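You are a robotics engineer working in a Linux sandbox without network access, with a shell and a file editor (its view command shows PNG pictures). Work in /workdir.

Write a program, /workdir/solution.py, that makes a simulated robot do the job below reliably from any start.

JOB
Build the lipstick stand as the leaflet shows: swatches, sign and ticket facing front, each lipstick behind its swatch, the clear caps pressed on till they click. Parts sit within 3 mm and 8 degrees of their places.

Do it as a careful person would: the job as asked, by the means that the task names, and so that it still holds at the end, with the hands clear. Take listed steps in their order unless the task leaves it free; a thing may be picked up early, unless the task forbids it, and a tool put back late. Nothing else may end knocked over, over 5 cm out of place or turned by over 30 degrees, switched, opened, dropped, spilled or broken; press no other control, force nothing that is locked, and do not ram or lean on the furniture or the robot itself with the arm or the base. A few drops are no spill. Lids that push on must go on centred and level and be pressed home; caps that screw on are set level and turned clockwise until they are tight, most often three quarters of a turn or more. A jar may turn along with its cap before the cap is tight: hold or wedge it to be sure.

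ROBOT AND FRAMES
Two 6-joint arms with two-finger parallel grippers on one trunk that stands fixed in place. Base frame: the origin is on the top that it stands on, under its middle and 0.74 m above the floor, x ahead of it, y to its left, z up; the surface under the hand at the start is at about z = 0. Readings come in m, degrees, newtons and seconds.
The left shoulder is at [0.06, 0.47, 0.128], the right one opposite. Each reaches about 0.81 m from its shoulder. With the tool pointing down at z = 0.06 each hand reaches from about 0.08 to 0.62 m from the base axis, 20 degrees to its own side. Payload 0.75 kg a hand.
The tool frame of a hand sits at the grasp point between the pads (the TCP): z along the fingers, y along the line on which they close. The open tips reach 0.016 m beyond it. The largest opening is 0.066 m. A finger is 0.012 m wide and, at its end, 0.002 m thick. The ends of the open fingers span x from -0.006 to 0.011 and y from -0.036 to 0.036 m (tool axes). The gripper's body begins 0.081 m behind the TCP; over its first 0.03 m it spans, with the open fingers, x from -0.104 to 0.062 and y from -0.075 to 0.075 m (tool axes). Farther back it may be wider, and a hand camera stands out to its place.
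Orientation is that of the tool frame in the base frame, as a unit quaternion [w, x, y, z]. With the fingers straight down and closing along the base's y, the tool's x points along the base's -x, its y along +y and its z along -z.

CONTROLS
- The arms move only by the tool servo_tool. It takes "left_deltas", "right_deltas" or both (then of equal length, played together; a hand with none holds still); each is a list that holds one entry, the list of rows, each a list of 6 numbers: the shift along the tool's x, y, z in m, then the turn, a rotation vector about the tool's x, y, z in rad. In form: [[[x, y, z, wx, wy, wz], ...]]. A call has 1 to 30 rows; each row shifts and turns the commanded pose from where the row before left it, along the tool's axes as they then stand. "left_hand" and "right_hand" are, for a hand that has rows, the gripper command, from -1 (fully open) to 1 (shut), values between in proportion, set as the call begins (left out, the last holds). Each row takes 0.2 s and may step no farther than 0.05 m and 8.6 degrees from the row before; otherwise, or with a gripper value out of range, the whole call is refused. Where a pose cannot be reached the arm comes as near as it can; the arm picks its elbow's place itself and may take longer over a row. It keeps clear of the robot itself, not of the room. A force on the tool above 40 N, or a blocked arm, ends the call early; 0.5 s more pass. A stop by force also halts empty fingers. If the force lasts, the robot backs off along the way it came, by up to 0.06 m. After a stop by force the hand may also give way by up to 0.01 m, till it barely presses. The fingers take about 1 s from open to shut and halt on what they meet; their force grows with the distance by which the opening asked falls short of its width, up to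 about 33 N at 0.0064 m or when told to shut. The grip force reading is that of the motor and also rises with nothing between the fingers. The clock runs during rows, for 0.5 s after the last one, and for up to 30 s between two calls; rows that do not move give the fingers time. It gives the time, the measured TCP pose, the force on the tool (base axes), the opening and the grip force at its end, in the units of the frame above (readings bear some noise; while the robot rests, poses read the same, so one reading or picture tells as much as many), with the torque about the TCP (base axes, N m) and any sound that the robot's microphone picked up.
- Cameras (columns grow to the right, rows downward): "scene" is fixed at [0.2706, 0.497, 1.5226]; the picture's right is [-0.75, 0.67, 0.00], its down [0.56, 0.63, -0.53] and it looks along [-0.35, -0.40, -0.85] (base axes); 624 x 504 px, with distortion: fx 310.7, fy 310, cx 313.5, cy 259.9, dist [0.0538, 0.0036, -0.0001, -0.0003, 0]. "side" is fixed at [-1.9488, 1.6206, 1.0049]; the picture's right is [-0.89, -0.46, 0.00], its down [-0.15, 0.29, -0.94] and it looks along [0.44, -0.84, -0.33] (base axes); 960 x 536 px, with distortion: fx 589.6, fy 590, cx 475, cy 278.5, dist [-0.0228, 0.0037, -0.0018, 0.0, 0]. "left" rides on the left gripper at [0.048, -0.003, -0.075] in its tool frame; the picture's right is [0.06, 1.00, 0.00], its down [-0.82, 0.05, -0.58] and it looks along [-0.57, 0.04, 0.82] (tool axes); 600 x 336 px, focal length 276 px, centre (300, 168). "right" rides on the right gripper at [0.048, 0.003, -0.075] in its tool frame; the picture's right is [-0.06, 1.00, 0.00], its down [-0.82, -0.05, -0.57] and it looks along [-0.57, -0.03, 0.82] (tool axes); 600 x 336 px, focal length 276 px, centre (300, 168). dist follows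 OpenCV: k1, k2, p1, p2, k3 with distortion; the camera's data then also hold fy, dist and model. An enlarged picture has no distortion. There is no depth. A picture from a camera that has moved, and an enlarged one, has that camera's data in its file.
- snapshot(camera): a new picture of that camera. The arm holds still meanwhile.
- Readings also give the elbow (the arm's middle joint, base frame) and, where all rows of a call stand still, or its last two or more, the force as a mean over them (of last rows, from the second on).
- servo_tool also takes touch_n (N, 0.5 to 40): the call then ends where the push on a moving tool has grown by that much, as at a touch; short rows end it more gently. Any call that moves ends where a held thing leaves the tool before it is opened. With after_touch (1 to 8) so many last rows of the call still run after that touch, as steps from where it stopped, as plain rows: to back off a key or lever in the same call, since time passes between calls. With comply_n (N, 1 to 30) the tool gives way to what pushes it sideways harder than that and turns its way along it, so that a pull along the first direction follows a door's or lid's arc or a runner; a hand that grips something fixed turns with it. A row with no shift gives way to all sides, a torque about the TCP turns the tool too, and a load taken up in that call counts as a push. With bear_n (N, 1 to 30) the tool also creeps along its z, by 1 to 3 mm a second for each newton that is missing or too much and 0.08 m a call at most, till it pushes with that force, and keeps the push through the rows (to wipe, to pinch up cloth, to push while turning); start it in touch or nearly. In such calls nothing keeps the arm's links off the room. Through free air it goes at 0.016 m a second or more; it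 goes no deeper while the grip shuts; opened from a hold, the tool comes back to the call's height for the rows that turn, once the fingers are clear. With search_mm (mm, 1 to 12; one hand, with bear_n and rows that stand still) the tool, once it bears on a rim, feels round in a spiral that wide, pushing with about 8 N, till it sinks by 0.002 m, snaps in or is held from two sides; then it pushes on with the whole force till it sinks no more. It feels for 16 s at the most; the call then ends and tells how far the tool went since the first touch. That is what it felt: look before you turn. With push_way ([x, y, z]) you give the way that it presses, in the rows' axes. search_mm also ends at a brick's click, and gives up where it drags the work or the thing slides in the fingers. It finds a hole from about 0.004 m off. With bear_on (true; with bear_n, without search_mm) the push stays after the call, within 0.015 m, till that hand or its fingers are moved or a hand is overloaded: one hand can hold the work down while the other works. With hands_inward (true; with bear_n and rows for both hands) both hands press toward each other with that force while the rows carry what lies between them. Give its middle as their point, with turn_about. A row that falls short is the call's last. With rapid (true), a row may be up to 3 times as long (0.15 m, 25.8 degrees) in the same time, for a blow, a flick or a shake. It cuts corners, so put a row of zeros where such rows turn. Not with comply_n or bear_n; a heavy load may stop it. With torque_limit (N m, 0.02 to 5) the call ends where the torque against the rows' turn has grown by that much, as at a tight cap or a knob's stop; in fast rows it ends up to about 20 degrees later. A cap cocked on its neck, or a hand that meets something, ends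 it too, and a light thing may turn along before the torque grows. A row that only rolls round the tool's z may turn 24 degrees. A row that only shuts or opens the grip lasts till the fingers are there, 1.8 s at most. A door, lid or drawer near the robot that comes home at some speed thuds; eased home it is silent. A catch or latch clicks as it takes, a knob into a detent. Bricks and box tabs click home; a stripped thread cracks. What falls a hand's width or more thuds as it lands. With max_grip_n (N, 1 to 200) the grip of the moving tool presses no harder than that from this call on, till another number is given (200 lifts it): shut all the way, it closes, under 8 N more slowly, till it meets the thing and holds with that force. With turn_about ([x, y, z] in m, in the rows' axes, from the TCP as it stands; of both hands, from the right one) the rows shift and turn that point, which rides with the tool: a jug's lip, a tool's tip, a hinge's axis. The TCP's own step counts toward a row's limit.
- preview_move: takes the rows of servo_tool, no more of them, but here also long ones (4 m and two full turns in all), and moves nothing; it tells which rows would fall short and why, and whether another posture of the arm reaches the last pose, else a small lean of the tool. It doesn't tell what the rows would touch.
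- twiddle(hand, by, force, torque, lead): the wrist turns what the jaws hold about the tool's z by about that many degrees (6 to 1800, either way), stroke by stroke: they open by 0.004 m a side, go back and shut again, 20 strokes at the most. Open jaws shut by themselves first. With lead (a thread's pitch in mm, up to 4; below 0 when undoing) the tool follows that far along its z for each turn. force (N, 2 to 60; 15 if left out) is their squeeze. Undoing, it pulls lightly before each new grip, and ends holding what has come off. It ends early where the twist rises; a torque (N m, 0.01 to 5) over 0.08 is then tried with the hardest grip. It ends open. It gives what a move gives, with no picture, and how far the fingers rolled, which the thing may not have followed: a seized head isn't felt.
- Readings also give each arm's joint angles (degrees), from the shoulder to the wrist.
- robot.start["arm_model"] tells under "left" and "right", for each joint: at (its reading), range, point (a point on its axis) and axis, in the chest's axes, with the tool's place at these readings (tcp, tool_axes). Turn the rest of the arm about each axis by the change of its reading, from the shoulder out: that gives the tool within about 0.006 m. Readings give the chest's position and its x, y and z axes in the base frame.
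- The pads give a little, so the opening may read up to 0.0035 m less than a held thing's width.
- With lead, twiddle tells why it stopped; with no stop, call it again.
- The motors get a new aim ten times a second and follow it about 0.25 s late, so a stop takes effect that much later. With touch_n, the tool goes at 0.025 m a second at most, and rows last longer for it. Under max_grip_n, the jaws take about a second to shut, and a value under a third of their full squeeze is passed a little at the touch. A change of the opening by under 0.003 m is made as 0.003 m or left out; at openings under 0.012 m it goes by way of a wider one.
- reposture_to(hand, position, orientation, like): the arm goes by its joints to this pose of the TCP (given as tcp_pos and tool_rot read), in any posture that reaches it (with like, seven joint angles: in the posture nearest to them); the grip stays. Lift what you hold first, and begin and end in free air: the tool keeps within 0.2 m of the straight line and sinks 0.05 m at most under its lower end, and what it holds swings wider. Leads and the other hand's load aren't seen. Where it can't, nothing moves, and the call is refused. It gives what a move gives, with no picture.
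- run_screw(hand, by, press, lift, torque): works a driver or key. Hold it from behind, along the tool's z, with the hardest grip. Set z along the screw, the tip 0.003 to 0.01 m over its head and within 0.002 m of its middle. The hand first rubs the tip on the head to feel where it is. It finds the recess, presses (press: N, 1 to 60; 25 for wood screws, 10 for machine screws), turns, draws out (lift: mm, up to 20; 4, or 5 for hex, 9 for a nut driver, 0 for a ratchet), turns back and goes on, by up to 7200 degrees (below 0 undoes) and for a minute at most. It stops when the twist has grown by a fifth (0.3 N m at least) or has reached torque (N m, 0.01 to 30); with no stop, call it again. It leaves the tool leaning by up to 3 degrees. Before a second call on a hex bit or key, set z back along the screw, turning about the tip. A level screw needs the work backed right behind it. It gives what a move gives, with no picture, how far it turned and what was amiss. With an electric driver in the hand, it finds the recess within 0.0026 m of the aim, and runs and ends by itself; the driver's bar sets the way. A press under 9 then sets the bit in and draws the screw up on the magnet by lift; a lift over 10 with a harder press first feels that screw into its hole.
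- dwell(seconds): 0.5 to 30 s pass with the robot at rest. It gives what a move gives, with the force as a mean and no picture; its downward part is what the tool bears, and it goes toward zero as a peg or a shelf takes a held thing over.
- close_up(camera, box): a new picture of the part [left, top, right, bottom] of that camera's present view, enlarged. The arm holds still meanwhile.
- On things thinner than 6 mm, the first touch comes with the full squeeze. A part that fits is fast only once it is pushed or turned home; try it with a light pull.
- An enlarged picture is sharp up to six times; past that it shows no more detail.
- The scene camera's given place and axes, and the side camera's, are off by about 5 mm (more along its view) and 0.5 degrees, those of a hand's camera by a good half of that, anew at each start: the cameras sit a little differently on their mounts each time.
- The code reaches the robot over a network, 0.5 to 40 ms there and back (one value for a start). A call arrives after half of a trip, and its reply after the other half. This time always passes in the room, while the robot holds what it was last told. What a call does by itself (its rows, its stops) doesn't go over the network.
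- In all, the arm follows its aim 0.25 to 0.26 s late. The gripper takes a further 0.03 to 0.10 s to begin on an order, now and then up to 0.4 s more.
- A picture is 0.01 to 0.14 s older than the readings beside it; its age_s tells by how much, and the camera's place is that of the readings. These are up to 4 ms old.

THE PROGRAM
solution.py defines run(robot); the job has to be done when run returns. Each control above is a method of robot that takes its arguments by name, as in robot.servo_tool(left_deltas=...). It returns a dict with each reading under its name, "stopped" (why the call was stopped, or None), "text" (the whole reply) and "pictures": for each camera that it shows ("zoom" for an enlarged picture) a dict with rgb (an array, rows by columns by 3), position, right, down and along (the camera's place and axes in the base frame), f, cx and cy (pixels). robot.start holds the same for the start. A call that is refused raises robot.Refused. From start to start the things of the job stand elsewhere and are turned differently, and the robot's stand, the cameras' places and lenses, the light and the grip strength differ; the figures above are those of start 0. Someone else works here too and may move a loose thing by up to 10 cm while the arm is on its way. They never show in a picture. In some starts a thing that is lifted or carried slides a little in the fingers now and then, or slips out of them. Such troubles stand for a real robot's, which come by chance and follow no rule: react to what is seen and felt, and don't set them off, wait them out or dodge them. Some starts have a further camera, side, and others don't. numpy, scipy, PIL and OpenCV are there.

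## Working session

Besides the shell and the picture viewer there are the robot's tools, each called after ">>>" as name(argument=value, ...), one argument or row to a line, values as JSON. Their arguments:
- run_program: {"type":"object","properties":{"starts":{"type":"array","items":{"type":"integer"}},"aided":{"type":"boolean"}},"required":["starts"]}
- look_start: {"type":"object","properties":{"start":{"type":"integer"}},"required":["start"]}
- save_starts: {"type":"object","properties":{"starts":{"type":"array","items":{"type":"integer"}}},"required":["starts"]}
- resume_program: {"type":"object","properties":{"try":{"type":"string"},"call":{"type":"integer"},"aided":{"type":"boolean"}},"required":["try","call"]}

Start 0 reads:
clock: 0.0
left_tcp_pos: [0.2882, -0.006, 0.2143]
left_tool_rot: [-0.003, 0.003, 1.0, 0.008]
left_contact_force: [0.8, -1.2, 0.6]
left_wrist_torque: [-0.01, 0.03, 0.0]
left_width: 0.066
left_grip_force: 0.0
left_joint angles: [64.4, 45.5, 0.0, 21.2, 0.0, 114.3, 64.1]
left_elbow: [0.1711, 0.239, 0.2959]
right_tcp_pos: [0.3136, -0.2765, 0.3074]
right_tool_rot: [-0.005, -0.001, 1.0, -0.004]
right_contact_force: [1.2, -0.4, -0.1]
right_wrist_torque: [-0.01, -0.02, 0.02]
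right_width: 0.066
right_grip_force: 0.0
right_joint angles: [37.3, -5.4, 0.0, 80.9, 0.0, 105.3, 37.2]
right_elbow: [0.085, -0.4511, 0.4319]
chest position: [0.0002, -0.0, 0.1278]
chest axes: [[1.0, 0.0, 0.0], [0.0, 1.0, 0.0], [0.0, 0.0, 1.0]]
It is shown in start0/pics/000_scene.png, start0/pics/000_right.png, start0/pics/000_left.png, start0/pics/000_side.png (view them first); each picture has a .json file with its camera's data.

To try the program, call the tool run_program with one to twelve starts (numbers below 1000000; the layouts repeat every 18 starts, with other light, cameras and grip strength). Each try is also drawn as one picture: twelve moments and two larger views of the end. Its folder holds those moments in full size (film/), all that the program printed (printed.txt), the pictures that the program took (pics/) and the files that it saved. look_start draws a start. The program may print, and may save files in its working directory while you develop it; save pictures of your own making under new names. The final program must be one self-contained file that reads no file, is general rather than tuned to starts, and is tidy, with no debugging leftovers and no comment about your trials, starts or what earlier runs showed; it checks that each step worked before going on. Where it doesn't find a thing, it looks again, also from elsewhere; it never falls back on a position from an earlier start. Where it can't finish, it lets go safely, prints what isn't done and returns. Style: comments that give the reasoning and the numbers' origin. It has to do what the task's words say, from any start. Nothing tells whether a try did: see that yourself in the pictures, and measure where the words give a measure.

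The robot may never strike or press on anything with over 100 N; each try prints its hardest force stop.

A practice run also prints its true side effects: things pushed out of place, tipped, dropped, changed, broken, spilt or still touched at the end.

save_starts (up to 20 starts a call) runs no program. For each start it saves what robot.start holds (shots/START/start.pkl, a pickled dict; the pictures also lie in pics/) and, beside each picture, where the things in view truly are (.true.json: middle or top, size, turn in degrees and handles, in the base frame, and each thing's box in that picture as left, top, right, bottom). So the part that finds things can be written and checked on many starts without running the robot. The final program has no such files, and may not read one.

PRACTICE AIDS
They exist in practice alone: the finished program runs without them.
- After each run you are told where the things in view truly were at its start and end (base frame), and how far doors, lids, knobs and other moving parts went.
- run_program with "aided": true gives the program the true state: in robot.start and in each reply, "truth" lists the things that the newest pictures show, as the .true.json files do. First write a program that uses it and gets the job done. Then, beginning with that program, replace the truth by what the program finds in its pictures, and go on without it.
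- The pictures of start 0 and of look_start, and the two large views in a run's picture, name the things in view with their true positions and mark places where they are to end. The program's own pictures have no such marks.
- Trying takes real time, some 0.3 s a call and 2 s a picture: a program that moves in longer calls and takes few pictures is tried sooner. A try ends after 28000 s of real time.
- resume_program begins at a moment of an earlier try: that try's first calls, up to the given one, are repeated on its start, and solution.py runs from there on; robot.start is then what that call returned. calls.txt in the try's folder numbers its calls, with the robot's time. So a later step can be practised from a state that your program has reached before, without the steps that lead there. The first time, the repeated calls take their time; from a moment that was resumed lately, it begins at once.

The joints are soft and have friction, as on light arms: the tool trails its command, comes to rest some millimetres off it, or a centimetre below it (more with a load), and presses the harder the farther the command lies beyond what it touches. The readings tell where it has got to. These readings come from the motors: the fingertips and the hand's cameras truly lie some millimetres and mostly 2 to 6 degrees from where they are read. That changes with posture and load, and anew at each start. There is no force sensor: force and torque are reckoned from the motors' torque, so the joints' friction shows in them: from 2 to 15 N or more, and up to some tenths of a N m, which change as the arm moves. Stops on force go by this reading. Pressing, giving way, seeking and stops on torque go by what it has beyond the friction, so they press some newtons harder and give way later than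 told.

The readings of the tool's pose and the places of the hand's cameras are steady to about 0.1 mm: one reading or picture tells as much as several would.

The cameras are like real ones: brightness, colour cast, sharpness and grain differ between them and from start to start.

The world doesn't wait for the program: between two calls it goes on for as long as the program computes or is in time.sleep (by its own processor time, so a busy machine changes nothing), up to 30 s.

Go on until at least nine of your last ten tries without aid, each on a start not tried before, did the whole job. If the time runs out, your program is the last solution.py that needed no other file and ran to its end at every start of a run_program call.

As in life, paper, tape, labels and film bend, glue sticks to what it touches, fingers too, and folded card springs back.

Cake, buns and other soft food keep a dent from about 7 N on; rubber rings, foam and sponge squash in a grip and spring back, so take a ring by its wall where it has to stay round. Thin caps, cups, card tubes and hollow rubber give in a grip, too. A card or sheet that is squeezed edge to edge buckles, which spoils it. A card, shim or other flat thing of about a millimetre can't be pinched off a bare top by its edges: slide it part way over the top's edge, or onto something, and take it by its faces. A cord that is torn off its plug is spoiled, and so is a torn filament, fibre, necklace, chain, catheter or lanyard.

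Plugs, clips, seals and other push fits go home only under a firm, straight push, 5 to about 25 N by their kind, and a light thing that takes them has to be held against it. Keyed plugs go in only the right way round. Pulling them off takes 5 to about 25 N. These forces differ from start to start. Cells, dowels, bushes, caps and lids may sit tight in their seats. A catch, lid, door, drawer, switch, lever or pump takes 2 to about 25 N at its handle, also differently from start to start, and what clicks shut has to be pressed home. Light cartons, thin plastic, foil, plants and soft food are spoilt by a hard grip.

```bash
cd /workdir; ls -laR . | head -50; nproc; free -g; python3 -c "import cv2, scipy, numpy; print(cv2.__version__, scipy.__version__, numpy.__version__)"; pip list 2>/dev/null
```

```text
.:
total 16
drwxr-xr-x  4 agent agent 4096 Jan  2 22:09 .
drwxr-xr-x 22 root  root  4096 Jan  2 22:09 ..
drwxr-xr-x  2 agent agent 4096 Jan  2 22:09 pics
drwxr-xr-x  3 agent agent 4096 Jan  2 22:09 start0

./pics:
total 8
drwxr-xr-x 2 agent agent 4096 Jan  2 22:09 .
drwxr-xr-x 4 agent agent 4096 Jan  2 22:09 ..

./start0:
total 12
drwxr-xr-x 3 agent agent 4096 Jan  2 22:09 .
drwxr-xr-x 4 agent agent 4096 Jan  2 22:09 ..
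drwxr-xr-x 2 agent agent 4096 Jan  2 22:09 pics

./start0/pics:
total 1620
drwxr-xr-x 2 agent agent   4096 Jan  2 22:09 .
drwxr-xr-x 3 agent agent   4096 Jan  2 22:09 ..
-rw-r--r-- 1 agent agent    196 Jan  1  1970 000_left.json
-rw-r--r-- 1 agent agent 239688 Jan  1  1970 000_left.png
-rw-r--r-- 1 agent agent    198 Jan  1  1970 000_right.json
-rw-r--r-- 1 agent agent 272850 Jan  1  1970 000_right.png
-rw-r--r-- 1 agent agent    274 Jan  1  1970 000_scene.json
-rw-r--r-- 1 agent agent 505033 Jan  1  1970 000_scene.png
-rw-r--r-- 1 agent agent    274 Jan  1  1970 000_side.json
-rw-r--r-- 1 agent agent 608853 Jan  1  1970 000_side.png
2
               total        used        free      shared  buff/cache   available
Mem:               3           0           3           0           0           3
Swap:              0           0           0
4.12.0 1.16.1 2.3.5
```

View /workdir/start0/pics/000_scene.png

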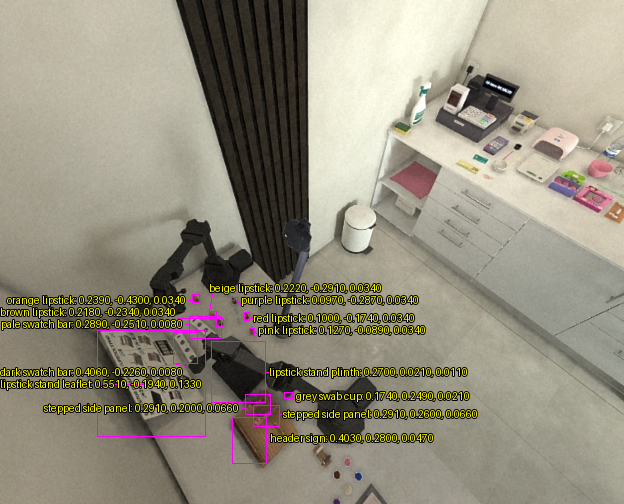

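View /workdir/start0/pics/000_right.png

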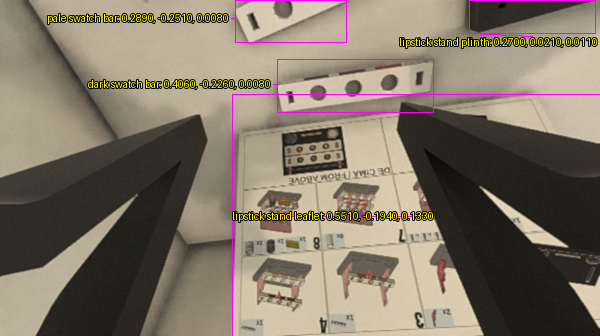

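View /workdir/start0/pics/000_left.png

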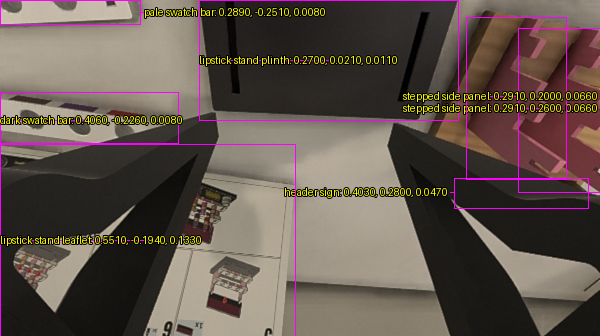

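View /workdir/start0/pics/000_side.png

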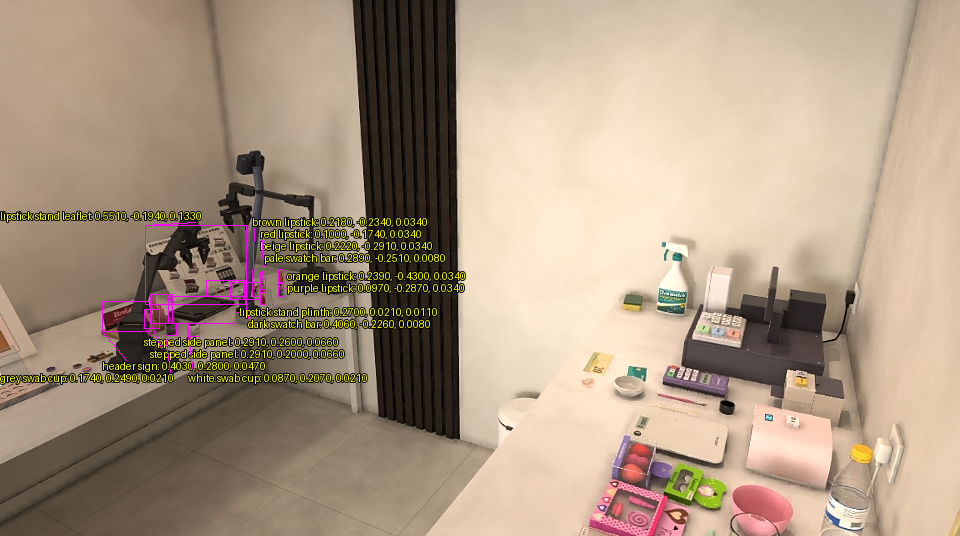

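>>> save_starts(
  starts=[0,1,2,3,4,5,6,7,8,9,10,11,12,13,14,15,16,17],
)

```text
shots/0: start.pkl, pics/000_scene.true.json, pics/000_right.true.json, pics/000_left.true.json, pics/000_side.true.json
shots/1: start.pkl, pics/000_scene.true.json, pics/000_right.true.json, pics/000_left.true.json, pics/000_side.true.json
shots/2: start.pkl, pics/000_scene.true.json, pics/000_right.true.json, pics/000_left.true.json, pics/000_side.true.json
shots/3: start.pkl, pics/000_scene.true.json, pics/000_right.true.json, pics/000_left.true.json, pics/000_side.true.json
shots/4: start.pkl, pics/000_scene.true.json, pics/000_right.true.json, pics/000_left.true.json, pics/000_side.true.json
shots/5: start.pkl, pics/000_scene.true.json, pics/000_right.true.json, pics/000_left.true.json, pics/000_side.true.json
shots/6: start.pkl, pics/000_scene.true.json, pics/000_right.true.json, pics/000_left.true.json, pics/000_side.true.json
shots/7: start.pkl, pics/000_scene.true.json, pics/000_right.true.json, pics/000_left.true.json, pics/000_side.true.json
shots/8: start.pkl, pics/000_scene.true.json, pics/000_right.true.json, pics/000_left.true.json, pics/000_side.true.json
shots/9: start.pkl, pics/000_scene.true.json, pics/000_right.true.json, pics/000_left.true.json, pics/000_side.true.json
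shots/10: start.pkl, pics/000_scene.true.json, pics/000_right.true.json, pics/000_left.true.json, pics/000_side.true.json
shots/11: start.pkl, pics/000_scene.true.json, pics/000_right.true.json, pics/000_left.true.json, pics/000_side.true.json
shots/12: start.pkl, pics/000_scene.true.json, pics/000_right.true.json, pics/000_left.true.json, pics/000_side.true.json
shots/13: start.pkl, pics/000_scene.true.json, pics/000_right.true.json, pics/000_left.true.json, pics/000_side.true.json
shots/14: start.pkl, pics/000_scene.true.json, pics/000_right.true.json, pics/000_left.true.json, pics/000_side.true.json
shots/15: start.pkl, pics/000_scene.true.json, pics/000_right.true.json, pics/000_left.true.json, pics/000_side.true.json
shots/16: start.pkl, pics/000_scene.true.json, pics/000_right.true.json, pics/000_left.true.json, pics/000_side.true.json
shots/17: start.pkl, pics/000_scene.true.json, pics/000_right.true.json, pics/000_left.true.json, pics/000_side.true.json
```

```bash
cd /workdir; cat start0/pics/*.json; ls -R shots | head -40
```

```text
{"position": [0.2408, -0.0103, 0.2887], "right": [-0.0556, 0.9983, 0.016], "down": [0.8204, 0.0365, 0.5707], "along": [0.5692, 0.0449, -0.821], "f": 275.5, "cx": 300.0, "cy": 168.0, "age_s": 0.05}{"position": [0.2673, -0.273, 0.3837], "right": [0.0569, 0.9983, -0.01], "down": [0.8228, -0.0412, 0.5668], "along": [0.5654, -0.0405, -0.8238], "f": 275.5, "cx": 300.0, "cy": 168.0, "age_s": 0.049}{"position": [0.2706, 0.497, 1.5226], "right": [-0.7459, 0.666, 0.0], "down": [0.5643, 0.632, -0.5311], "along": [-0.3537, -0.3962, -0.8473], "f": 310.7, "cx": 313.5, "cy": 259.9, "fy": 310.0, "dist": [0.0538, 0.0036, -0.0001, -0.0003, 0], "model": "radial", "age_s": 0.083}{"position": [-1.9488, 1.6206, 1.0049], "right": [-0.886, -0.4637, 0.0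], "down": [-0.1526, 0.2915, -0.9443], "along": [0.4379, -0.8367, -0.329], "f": 589.6, "cx": 475.0, "cy": 278.5, "fy": 590.0, "dist": [-0.0228, 0.0037, -0.0018, 0.0, 0], "model": "radial", "age_s": 0.083}shots:
0
1
10
11
12
13
14
15
16
17
2
3
4
5
6
7
8
9

shots/0:
pics
start.pkl

shots/0/pics:
000_left.json
000_left.png
000_left.true.json
000_right.json
000_right.png
000_right.true.json
000_scene.json
000_scene.png
000_scene.true.json
000_side.json
000_side.png
000_side.true.json

shots/1:
pics
```

```bash
cd /workdir; cat shots/0/pics/000_scene.true.json; echo; python3 -c "
import pickle
d=pickle.load(open('shots/0/start.pkl','rb'))
for k,v in d.items():
    if k=='pictures':
        for c,p in v.items(): print(c,{a:(b.shape if a=='rgb' else b) for a,b in p.items()})
    else: print(k,v)
"
```

```text
{"time_s": 0.0, "things": [{"name": "lipstick stand plinth", "centre": [0.27, 0.021, 0.011], "size": [0.22, 0.17, 0.022], "yaw": -85.0, "tilt": 0, "foot_top_z": [0.0, 0.022], "box": [211, 341, 265, 402]}, {"name": "stepped side panel", "centre": [0.291, 0.26, 0.066], "size": [0.006, 0.11, 0.124], "yaw": -90.0, "tilt": 0, "foot_top_z": [0.004, 0.128], "box": [253, 405, 279, 426]}, {"name": "stepped side panel", "centre": [0.291, 0.2, 0.066], "size": [0.006, 0.11, 0.124], "yaw": -90.0, "tilt": 0, "foot_top_z": [0.004, 0.128], "box": [245, 394, 270, 414]}, {"name": "pale swatch bar", "centre": [0.289, -0.251, 0.008], "size": [0.2, 0.038, 0.016], "yaw": -79.0, "tilt": 0, "foot_top_z": [0.0, 0.016], "box": [189, 316, 221, 338]}, {"name": "dark swatch bar", "centre": [0.406, -0.226, 0.008], "size": [0.2, 0.038, 0.016], "yaw": -92.0, "tilt": 0, "foot_top_z": [0.0, 0.016], "box": [173, 332, 197, 363]}, {"name": "header sign", "centre": [0.403, 0.28, 0.047], "size": [0.2, 0.003,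 0.085], "yaw": -90.0, "tilt": 2, "foot_top_z": [0.004, 0.089], "box": [232, 417, 266, 463]}, {"name": "white swab cup", "centre": [0.087, 0.207, 0.021], "size": [0.036, 0.036, 0.042], "yaw": -65.0, "tilt": 0, "foot_top_z": [0.0, 0.042]}, {"name": "grey swab cup", "centre": [0.174, 0.249, 0.021], "size": [0.036, 0.036, 0.042], "yaw": -62.0, "tilt": 0, "foot_top_z": [0.0, 0.042], "box": [284, 392, 292, 398]}, {"name": "beige lipstick", "centre": [0.222, -0.291, 0.034], "size": [0.021, 0.021, 0.068], "yaw": -93.0, "tilt": 0, "foot_top_z": [0.0, 0.068], "box": [209, 311, 216, 319]}, {"name": "pink lipstick", "centre": [0.127, -0.089, 0.034], "size": [0.021, 0.021, 0.068], "yaw": -63.0, "tilt": 0, "foot_top_z": [0.0, 0.068], "box": [249, 328, 254, 335]}, {"name": "orange lipstick", "centre": [0.239, -0.43, 0.034], "size": [0.021, 0.021, 0.068], "yaw": -120.0, "tilt": 0, "foot_top_z": [0.0, 0.068], "box": [192, 294, 199, 302]}, {"name": "red lipstick", "centre": [0.1, -0.174, 0.034], "size": [0.021, 0.021, 0.068], "yaw": -66.0, "tilt": 0, "foot_top_z": [0.0, 0.068], "box": [244, 312, 249, 320]}, {"name": "purple lipstick", "centre": [0.097, -0.287, 0.034], "size": [0.021, 0.021, 0.068], "yaw": -126.0, "tilt": 0, "foot_top_z": [0.0, 0.068], "box": [231, 297, 237, 305]}, {"name": "brown lipstick", "centre": [0.218, -0.234, 0.034], "size": [0.021, 0.021, 0.068], "yaw": -88.0, "tilt": 0, "foot_top_z": [0.0, 0.068], "box": [216, 318, 223, 326]}, {"name": "lipstick stand leaflet", "centre": [0.551, -0.194, 0.133], "size": [0.42, 0.193, 0.265], "yaw": -92.0, "tilt": 0, "foot_top_z": [0.0, 0.265], "box": [97, 330, 205, 436]}]}
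stopped None
text clock: 0.0
left_tcp_pos: [0.2882, -0.006, 0.2143]
left_tool_rot: [-0.003, 0.003, 1.0, 0.008]
left_contact_force: [0.8, -1.2, 0.6]
left_wrist_torque: [-0.01, 0.03, 0.0]
left_width: 0.066
left_grip_force: 0.0
left_joint angles: [64.4, 45.5, 0.0, 21.2, 0.0, 114.3, 64.1]
left_elbow: [0.1711, 0.239, 0.2959]
right_tcp_pos: [0.3136, -0.2765, 0.3074]
right_tool_rot: [-0.005, -0.001, 1.0, -0.004]
right_contact_force: [1.2, -0.4, -0.1]
right_wrist_torque: [-0.01, -0.02, 0.02]
right_width: 0.066
right_grip_force: 0.0
right_joint angles: [37.3, -5.4, 0.0, 80.9, 0.0, 105.3, 37.2]
right_elbow: [0.085, -0.4511, 0.4319]
chest position: [0.0002, -0.0, 0.1278]
chest axes: [[1.0, 0.0, 0.0], [0.0, 1.0, 0.0], [0.0, 0.0, 1.0]]
clock 0.0
left_tcp_pos [0.2882, -0.006, 0.2143]
left_tool_rot [-0.003, 0.003, 1.0, 0.008]
left_contact_force [0.8, -1.2, 0.6]
left_wrist_torque [-0.01, 0.03, 0.0]
left_width 0.066
left_grip_force 0.0
left_joint angles [64.4, 45.5, 0.0, 21.2, 0.0, 114.3, 64.1]
left_elbow [0.1711, 0.239, 0.2959]
right_tcp_pos [0.3136, -0.2765, 0.3074]
right_tool_rot [-0.005, -0.001, 1.0, -0.004]
right_contact_force [1.2, -0.4, -0.1]
right_wrist_torque [-0.01, -0.02, 0.02]
right_width 0.066
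right_grip_force 0.0
right_joint angles [37.3, -5.4, 0.0, 80.9, 0.0, 105.3, 37.2]
right_elbow [0.085, -0.4511, 0.4319]
chest position [0.0002, -0.0, 0.1278]
chest axes [[1.0, 0.0, 0.0], [0.0, 1.0, 0.0], [0.0, 0.0, 1.0]]
scene {'position': array([0.2706, 0.497 , 1.5226]), 'right': array([-0.7459,  0.666 ,  0.    ]), 'down': array([ 0.5643,  0.632 , -0.5311]), 'along': array([-0.3537, -0.3962, -0.8473]), 'f': 310.7, 'cx': 313.5, 'cy': 259.9, 'fy': 310.0, 'dist': array([ 0.0538,  0.0036, -0.0001, -0.0003,  0.    ]), 'model': 'radial', 'age_s': 0.083, 'rgb': (504, 624, 3)}
right {'position': array([ 0.2673, -0.273 ,  0.3837]), 'right': array([ 0.0569,  0.9983, -0.01  ]), 'down': array([ 0.8228, -0.0412,  0.5668]), 'along': array([ 0.5654, -0.0405, -0.8238]), 'f': 275.5, 'cx': 300.0, 'cy': 168.0, 'age_s': 0.049, 'rgb': (336, 600, 3)}
left {'position': array([ 0.2408, -0.0103,  0.2887]), 'right': array([-0.0556,  0.9983,  0.016 ]), 'down': array([0.8204, 0.0365, 0.5707]), 'along': array([ 0.5692,  0.0449, -0.821 ]), 'f': 275.5, 'cx': 300.0, 'cy': 168.0, 'age_s': 0.05, 'rgb': (336, 600, 3)}
side {'position': array([-1.9488,  1.6206,  1.0049]), 'right': array([-0.886 , -0.4637,  0.    ]), 'down': array([-0.1526,  0.2915, -0.9443]), 'along': array([ 0.4379, -0.8367, -0.329 ]), 'f': 589.6, 'cx': 475.0, 'cy': 278.5, 'fy': 590.0, 'dist': array([-0.0228,  0.0037, -0.0018,  0.    ,  0.    ]), 'model': 'radial', 'age_s': 0.083, 'rgb': (536, 960, 3)}
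arm_model {'left': {'at': [64.39, 45.55, 0.0, 21.21, -0.02, 114.28, 64.08], 'range': [[-175.0, 175.0], [-104.0, 70.0], [0.0, 0.0], [2.0, 178.0], [-175.0, 175.0], [-105.0, 126.0], [-175.0, 175.0]], 'point': [[0.06, 0.47, -0.048], [0.06, 0.47, 0.0], [0.06, 0.47, 0.0], [0.1706, 0.2393, 0.1676], [0.25, 0.0736, 0.2465], [0.2897, -0.0093, 0.286], [0.289, -0.0076, 0.1813]], 'axis': [[0.0, 0.0, -1.0], [0.9017, 0.4323, 0.0], [0.0, 0.0, 0.0], [0.9017, 0.4323, 0.0], [-0.3972, 0.8286, -0.3946], [0.9017, 0.4324, 0.0003], [0.0076, -0.0164, 0.9998]], 'slides': [False, False, False, False, False, False, False], 'tcp': [0.2883, -0.006, 0.0863], 'tool_axes': [[-1.0, 0.0044, 0.0069], [0.0045, 0.9999, 0.0164], [-0.0068, 0.0164, -0.9998]]}, 'right': {'at': [37.34, -5.36, 0.0, 80.92, 0.01, 105.28, 37.17], 'range': [[-175.0, 175.0], [-104.0, 70.0], [0.0, 0.0], [2.0, 178.0], [-175.0, 175.0], [-105.0, 126.0], [-175.0, 175.0]], 'point': [[0.06, -0.47, -0.048], [0.06, -0.47, 0.0], [0.06, -0.47, 0.0], [0.0848, -0.4511, 0.3043], [0.2388, -0.3336, 0.3542], [0.3158, -0.2748, 0.3791], [0.3146, -0.2758, 0.2744]], 'axis': [[0.0, 0.0, 1.0], [-0.6065, 0.7951, 0.0], [0.0, 0.0, 0.0], [-0.6065, 0.7951, 0.0], [0.7699, 0.5874, 0.2494], [-0.6066, 0.795, 0.0001], [-0.0117, -0.0088, -0.9999]], 'slides': [False, False, False, False, False, False, False], 'tcp': [0.3136, -0.2766, 0.1794], 'tool_axes': [[-0.9999, -0.0022, 0.0109], [-0.0023, 1.0, -0.0088], [-0.0109, -0.0088, -0.9999]]}}
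```

```bash
cd /workdir; python3 -c "
import json,glob,pickle
for s in range(18):
    th={}
    for f in sorted(glob.glob(f'shots/{s}/pics/*.true.json')):
        for t in json.load(open(f))['things']:
            th[(t['name'],tuple(t['centre']))]=t
    d=pickle.load(open(f'shots/{s}/start.pkl','rb'))
    print('=====',s,list(d['pictures']), d['left_tcp_pos'],d['right_tcp_pos'], d['pictures']['scene']['position'], d['pictures']['scene']['f'], d['pictures']['left']['f'])
    if s<6:
      for k,t in th.items():
        print('  ',t['name'],t['centre'],t['size'],t['yaw'],t['tilt'], {a:b for a,b in t.items() if a not in ('name','centre','size','yaw','tilt','foot_top_z','box')})
"
```

```text
===== 0 ['scene', 'right', 'left', 'side'] [0.2882, -0.006, 0.2143] [0.3136, -0.2765, 0.3074] [0.2706 0.497  1.5226] 310.7 275.5
   lipstick stand plinth [0.27, 0.021, 0.011] [0.22, 0.17, 0.022] -85.0 0 {}
   stepped side panel [0.291, 0.26, 0.066] [0.006, 0.11, 0.124] -90.0 0 {}
   stepped side panel [0.291, 0.2, 0.066] [0.006, 0.11, 0.124] -90.0 0 {}
   pale swatch bar [0.289, -0.251, 0.008] [0.2, 0.038, 0.016] -79.0 0 {}
   dark swatch bar [0.406, -0.226, 0.008] [0.2, 0.038, 0.016] -92.0 0 {}
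   header sign [0.403, 0.28, 0.047] [0.2, 0.003, 0.085] -90.0 2 {}
   white swab cup [0.087, 0.207, 0.021] [0.036, 0.036, 0.042] -65.0 0 {}
   grey swab cup [0.174, 0.249, 0.021] [0.036, 0.036, 0.042] -62.0 0 {}
   beige lipstick [0.222, -0.291, 0.034] [0.021, 0.021, 0.068] -93.0 0 {}
   pink lipstick [0.127, -0.089, 0.034] [0.021, 0.021, 0.068] -63.0 0 {}
   orange lipstick [0.239, -0.43, 0.034] [0.021, 0.021, 0.068] -120.0 0 {}
   red lipstick [0.1, -0.174, 0.034] [0.021, 0.021, 0.068] -66.0 0 {}
   purple lipstick [0.097, -0.287, 0.034] [0.021, 0.021, 0.068] -126.0 0 {}
   brown lipstick [0.218, -0.234, 0.034] [0.021, 0.021, 0.068] -88.0 0 {}
   lipstick stand leaflet [0.551, -0.194, 0.133] [0.42, 0.193, 0.265] -92.0 0 {}
===== 1 ['scene', 'right', 'left', 'side'] [0.3963, 0.4706, 0.2699] [0.3522, -0.4551, 0.2755] [0.1687 1.4296 0.7389] 362.8 275.5
   lipstick stand plinth [0.287, -0.029, 0.011] [0.22, 0.17, 0.022] -68.0 0 {}
   stepped side panel [0.341, 0.21, 0.066] [0.006, 0.11, 0.124] -90.0 0 {}
   stepped side panel [0.341, 0.15, 0.066] [0.006, 0.11, 0.124] -90.0 0 {}
   pale swatch bar [0.343, -0.294, 0.008] [0.2, 0.038, 0.016] -76.0 0 {}
   dark swatch bar [0.423, -0.308, 0.008] [0.2, 0.038, 0.016] -89.0 0 {}
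   header sign [0.453, 0.23, 0.047] [0.2, 0.003, 0.085] -90.0 2 {}
   price ticket [0.336, 0.29, 0.028] [0.07, 0.003, 0.04] -90.0 0 {}
   white swab cup [0.118, 0.055, 0.021] [0.036, 0.036, 0.042] -85.0 0 {}
   grey swab cup [0.202, 0.275, 0.021] [0.036, 0.036, 0.042] -106.0 0 {}
   beige lipstick [0.168, -0.26, 0.034] [0.021, 0.021, 0.068] -60.0 0 {}
   pink lipstick [0.271, -0.192, 0.034] [0.021, 0.021, 0.068] -83.0 0 {}
   orange lipstick [0.348, -0.465, 0.034] [0.021, 0.021, 0.068] -91.0 0 {}
   red lipstick [0.168, -0.193, 0.034] [0.021, 0.021, 0.068] -93.0 0 {}
   purple lipstick [0.251, -0.38, 0.034] [0.021, 0.021, 0.068] -102.0 0 {}
   brown lipstick [0.259, -0.332, 0.034] [0.021, 0.021, 0.068] -95.0 0 {}
   lipstick cap [0.093, -0.074, 0.022] [0.021, 0.021, 0.043] -75.0 0 {}
===== 2 ['scene', 'right', 'left', 'side'] [0.3952, 0.4712, 0.2031] [0.2817, -0.3657, 0.3384] [-0.8143  1.6024  1.1009] 306.8 275.5
   lipstick stand plinth [0.266, -0.003, 0.011] [0.22, 0.17, 0.022] -88.0 0 {}
   stepped side panel [0.341, 0.21, 0.066] [0.006, 0.11, 0.124] -90.0 0 {}
   stepped side panel [0.341, 0.15, 0.066] [0.006, 0.11, 0.124] -90.0 0 {}
   pale swatch bar [0.337, -0.263, 0.008] [0.2, 0.038, 0.016] -91.0 0 {}
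   dark swatch bar [0.416, -0.285, 0.008] [0.2, 0.038, 0.016] -101.0 0 {}
   header sign [0.453, 0.23, 0.047] [0.2, 0.003, 0.085] -90.0 2 {}
   price ticket [0.336, 0.29, 0.028] [0.07, 0.003, 0.04] -90.0 0 {}
   white swab cup [0.245, 0.15, 0.021] [0.036, 0.036, 0.042] -83.0 0 {}
   grey swab cup [0.088, 0.208, 0.021] [0.036, 0.036, 0.042] -88.0 0 {}
   beige lipstick [0.278, -0.344, 0.034] [0.021, 0.021, 0.068] -103.0 0 {}
   pink lipstick [0.391, -0.106, 0.034] [0.021, 0.021, 0.068] -83.0 0 {}
   orange lipstick [0.329, -0.473, 0.034] [0.021, 0.021, 0.068] -115.0 0 {}
   red lipstick [0.24, -0.15, 0.034] [0.021, 0.021, 0.068] -95.0 0 {}
   purple lipstick [0.379, -0.423, 0.034] [0.021, 0.021, 0.068] -65.0 0 {}
   brown lipstick [0.288, -0.285, 0.034] [0.021, 0.021, 0.068] -103.0 0 {}
   lipstick cap [0.283, -0.416, 0.022] [0.021, 0.021, 0.043] -106.0 0 {}
===== 3 ['scene', 'right', 'left', 'side'] [0.3516, 0.0252, 0.2173] [0.3192, -0.3313, 0.2979] [-0.6087  1.1958  1.5222] 316.3 275.5
   lipstick stand plinth [0.312, 0.002, 0.011] [0.22, 0.17, 0.022] -93.0 0 {}
   stepped side panel [0.341, 0.26, 0.066] [0.006, 0.11, 0.124] -90.0 0 {}
   stepped side panel [0.341, 0.2, 0.066] [0.006, 0.11, 0.124] -90.0 0 {}
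   pale swatch bar [0.331, -0.303, 0.008] [0.2, 0.038, 0.016] -96.0 0 {}
   dark swatch bar [0.42, -0.267, 0.008] [0.2, 0.038, 0.016] -104.0 0 {}
   header sign [0.453, 0.28, 0.047] [0.2, 0.003, 0.085] -90.0 2 {}
   price ticket [0.336, 0.34, 0.028] [0.07, 0.003, 0.04] -90.0 0 {}
   white swab cup [0.102, 0.098, 0.021] [0.036, 0.036, 0.042] -81.0 0 {}
   grey swab cup [0.187, 0.217, 0.021] [0.036, 0.036, 0.042] -96.0 0 {}
   beige lipstick [0.156, -0.282, 0.034] [0.021, 0.021, 0.068] -55.0 0 {}
   pink lipstick [0.178, -0.1, 0.034] [0.021, 0.021, 0.068] -101.0 0 {}
   orange lipstick [0.208, -0.443, 0.034] [0.021, 0.021, 0.068] -109.0 0 {}
   red lipstick [0.279, -0.168, 0.034] [0.021, 0.021, 0.068] -125.0 0 {}
   purple lipstick [0.252, -0.284, 0.034] [0.021, 0.021, 0.068] -87.0 0 {}
   brown lipstick [0.17, -0.194, 0.034] [0.021, 0.021, 0.068] -97.0 0 {}
   lipstick cap [0.341, -0.167, 0.022] [0.021, 0.021, 0.043] -126.0 0 {}
===== 4 ['scene', 'right', 'left', 'side'] [0.2884, 0.0129, 0.2148] [0.3059, -0.2858, 0.2648] [0.566  0.3071 1.366 ] 273.2 275.5
   lipstick stand plinth [0.273, 0.035, 0.011] [0.22, 0.17, 0.022] -73.0 0 {}
   stepped side panel [0.341, 0.26, 0.066] [0.006, 0.11, 0.124] -90.0 0 {}
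   stepped side panel [0.341, 0.2, 0.066] [0.006, 0.11, 0.124] -90.0 0 {}
   pale swatch bar [0.352, -0.23, 0.008] [0.2, 0.038, 0.016] -101.0 0 {}
   dark swatch bar [0.448, -0.235, 0.008] [0.2, 0.038, 0.016] -95.0 0 {}
   header sign [0.453, 0.28, 0.047] [0.2, 0.003, 0.085] -90.0 2 {}
   price ticket [0.336, 0.34, 0.028] [0.07, 0.003, 0.04] -90.0 0 {}
   white swab cup [0.167, 0.222, 0.021] [0.036, 0.036, 0.042] -78.0 0 {}
   grey swab cup [0.224, 0.304, 0.021] [0.036, 0.036, 0.042] -123.0 0 {}
   beige lipstick [0.158, -0.252, 0.034] [0.021, 0.021, 0.068] -90.0 0 {}
   pink lipstick [0.277, -0.13, 0.034] [0.021, 0.021, 0.068] -110.0 0 {}
   orange lipstick [0.151, -0.32, 0.034] [0.021, 0.021, 0.068] -107.0 0 {}
   red lipstick [0.149, -0.177, 0.034] [0.021, 0.021, 0.068] -104.0 0 {}
   purple lipstick [0.159, -0.376, 0.034] [0.021, 0.021, 0.068] -82.0 0 {}
   brown lipstick [0.269, -0.243, 0.034] [0.021, 0.021, 0.068] -73.0 0 {}
   lipstick cap [0.278, -0.195, 0.022] [0.021, 0.021, 0.043] -80.0 0 {}
===== 5 ['scene', 'right', 'left', 'side'] [0.2877, -0.0011, 0.2143] [0.2928, -0.4374, 0.2384] [-1.0411  1.4894  1.121 ] 306.9 275.5
   lipstick stand plinth [0.264, -0.046, 0.011] [0.22, 0.17, 0.022] -95.0 0 {}
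   stepped side panel [0.341, 0.21, 0.066] [0.006, 0.11, 0.124] -90.0 0 {}
   stepped side panel [0.341, 0.15, 0.066] [0.006, 0.11, 0.124] -90.0 0 {}
   pale swatch bar [0.352, -0.334, 0.008] [0.2, 0.038, 0.016] -78.0 0 {}
   dark swatch bar [0.449, -0.271, 0.008] [0.2, 0.038, 0.016] -89.0 0 {}
   header sign [0.453, 0.23, 0.047] [0.2, 0.003, 0.085] -90.0 2 {}
   price ticket [0.336, 0.29, 0.028] [0.07, 0.003, 0.04] -90.0 0 {}
   white swab cup [0.132, 0.057, 0.021] [0.036, 0.036, 0.042] -107.0 0 {}
   grey swab cup [0.099, 0.15, 0.021] [0.036, 0.036, 0.042] -97.0 0 {}
   beige lipstick [0.155, -0.34, 0.034] [0.021, 0.021, 0.068] -93.0 0 {}
   pink lipstick [0.398, -0.061, 0.034] [0.021, 0.021, 0.068] -123.0 0 {}
   orange lipstick [0.265, -0.445, 0.034] [0.021, 0.021, 0.068] -70.0 0 {}
   red lipstick [0.393, -0.18, 0.034] [0.021, 0.021, 0.068] -62.0 0 {}
   purple lipstick [0.281, -0.402, 0.034] [0.021, 0.021, 0.068] -84.0 0 {}
   brown lipstick [0.262, -0.295, 0.034] [0.021, 0.021, 0.068] -115.0 0 {}
   lipstick cap [0.083, -0.237, 0.022] [0.021, 0.021, 0.043] -82.0 0 {}
===== 6 ['scene', 'right', 'left', 'side'] [0.2891, -0.0119, 0.1992] [0.2661, -0.3233, 0.3415] [-1.7944  0.9986  1.3025] 319.0 275.5
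===== 7 ['scene', 'right', 'left', 'side'] [0.3952, 0.4694, 0.2324] [0.2887, -0.3519, 0.2381] [-1.0782  1.4048  1.3179] 300.8 275.5
===== 8 ['scene', 'right', 'left', 'side'] [0.2875, 0.0045, 0.2143] [0.2921, -0.2994, 0.3005] [-0.5162  1.1449  1.5725] 325.2 275.5
===== 9 ['scene', 'right', 'left', 'side'] [0.3964, 0.4697, 0.2786] [0.2918, -0.4364, 0.2832] [-0.8181  1.7218  1.5205] 374.4 275.5
===== 10 ['scene', 'right', 'left', 'side'] [0.2888, -0.0054, 0.2176] [0.3106, -0.4304, 0.347] [0.3414 1.2943 0.6124] 361.4 275.5
===== 11 ['scene', 'right', 'left', 'side'] [0.3959, 0.4696, 0.2525] [0.2779, -0.4323, 0.2576] [0.1931 0.6019 1.5973] 307.9 275.5
===== 12 ['scene', 'right', 'left', 'side'] [0.2881, -0.0055, 0.2142] [0.3154, -0.4121, 0.3253] [-1.9125  1.7507  1.6015] 473.1 275.5
===== 13 ['scene', 'right', 'left', 'side'] [0.288, 0.0146, 0.2142] [0.2977, -0.3699, 0.2568] [0.4133 1.1526 0.7102] 356.0 275.5
===== 14 ['scene', 'right', 'left', 'side'] [0.3478, 0.0527, 0.2145] [0.3325, -0.2524, 0.2374] [0.2013 1.4739 0.5054] 351.8 275.5
===== 15 ['scene', 'right', 'left', 'side'] [0.396, 0.4708, 0.2713] [0.4003, -0.4001, 0.2774] [-1.7362  0.8017  1.5682] 344.8 275.5
===== 16 ['scene', 'right', 'left', 'side'] [0.2886, -0.0074, 0.2139] [0.3954, -0.4706, 0.2098] [0.5656 0.9904 0.8037] 353.8 275.5
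===== 17 ['scene', 'right', 'left', 'side'] [0.3952, 0.4708, 0.2027] [0.2843, -0.37, 0.3054] [-1.2345  1.396   1.317 ] 302.1 275.5
```

>>> look_start(
  start=1,
)

```text
clock: 0.0
left_tcp_pos: [0.3963, 0.4706, 0.2699]
left_tool_rot: [-0.006, 0.0, 1.0, 0.0]
left_contact_force: [-0.1, -0.4, -0.5]
left_wrist_torque: [0.0, 0.04, -0.02]
left_width: 0.066
left_grip_force: 0.0
left_joint angles: [-0.1, -3.4, 0.0, 86.0, 0.0, 98.2, -0.1]
left_elbow: [0.102, 0.4699, 0.431]
right_tcp_pos: [0.3522, -0.4551, 0.2755]
right_tool_rot: [-0.007, -0.001, 1.0, -0.002]
right_contact_force: [-0.4, -0.2, 0.0]
right_wrist_torque: [0.0, -0.04, -0.02]
right_width: 0.066
right_grip_force: 0.0
right_joint angles: [3.0, -11.6, 0.0, 93.6, -0.2, 98.8, 2.9]
right_elbow: [0.0579, -0.4701, 0.4341]
chest position: [0.0, -0.0, 0.128]
chest axes: [[1.0, 0.0, 0.0], [0.0, 1.0, 0.0], [0.0, 0.0, 1.0]]
pictures: runs/002_start1/pics/000_scene.png, runs/002_start1/pics/000_right.png, runs/002_start1/pics/000_left.png, runs/002_start1/pics/000_side.png
```

```bash
cd /workdir; mkdir -p tmp; python3 -c "
import cv2, numpy as np
ims=[cv2.resize(cv2.imread(f'shots/{s}/pics/000_scene.png'),(624,504)) for s in range(9)]
cv2.imwrite('tmp/m1.png',np.vstack([np.hstack(ims[i*3:i*3+3]) for i in range(3)]))
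ims=[cv2.resize(cv2.imread(f'shots/{s}/pics/000_right.png'),(600,336)) for s in range(12)]
cv2.imwrite('tmp/m2.png',np.vstack([np.hstack(ims[i*3:i*3+3]) for i in range(4)]))
ims=[cv2.resize(cv2.imread(f'shots/{s}/pics/000_left.png'),(600,336)) for s in range(12)]
cv2.imwrite('tmp/m3.png',np.vstack([np.hstack(ims[i*3:i*3+3]) for i in range(4)]))
"
```

```text
(no output)
```

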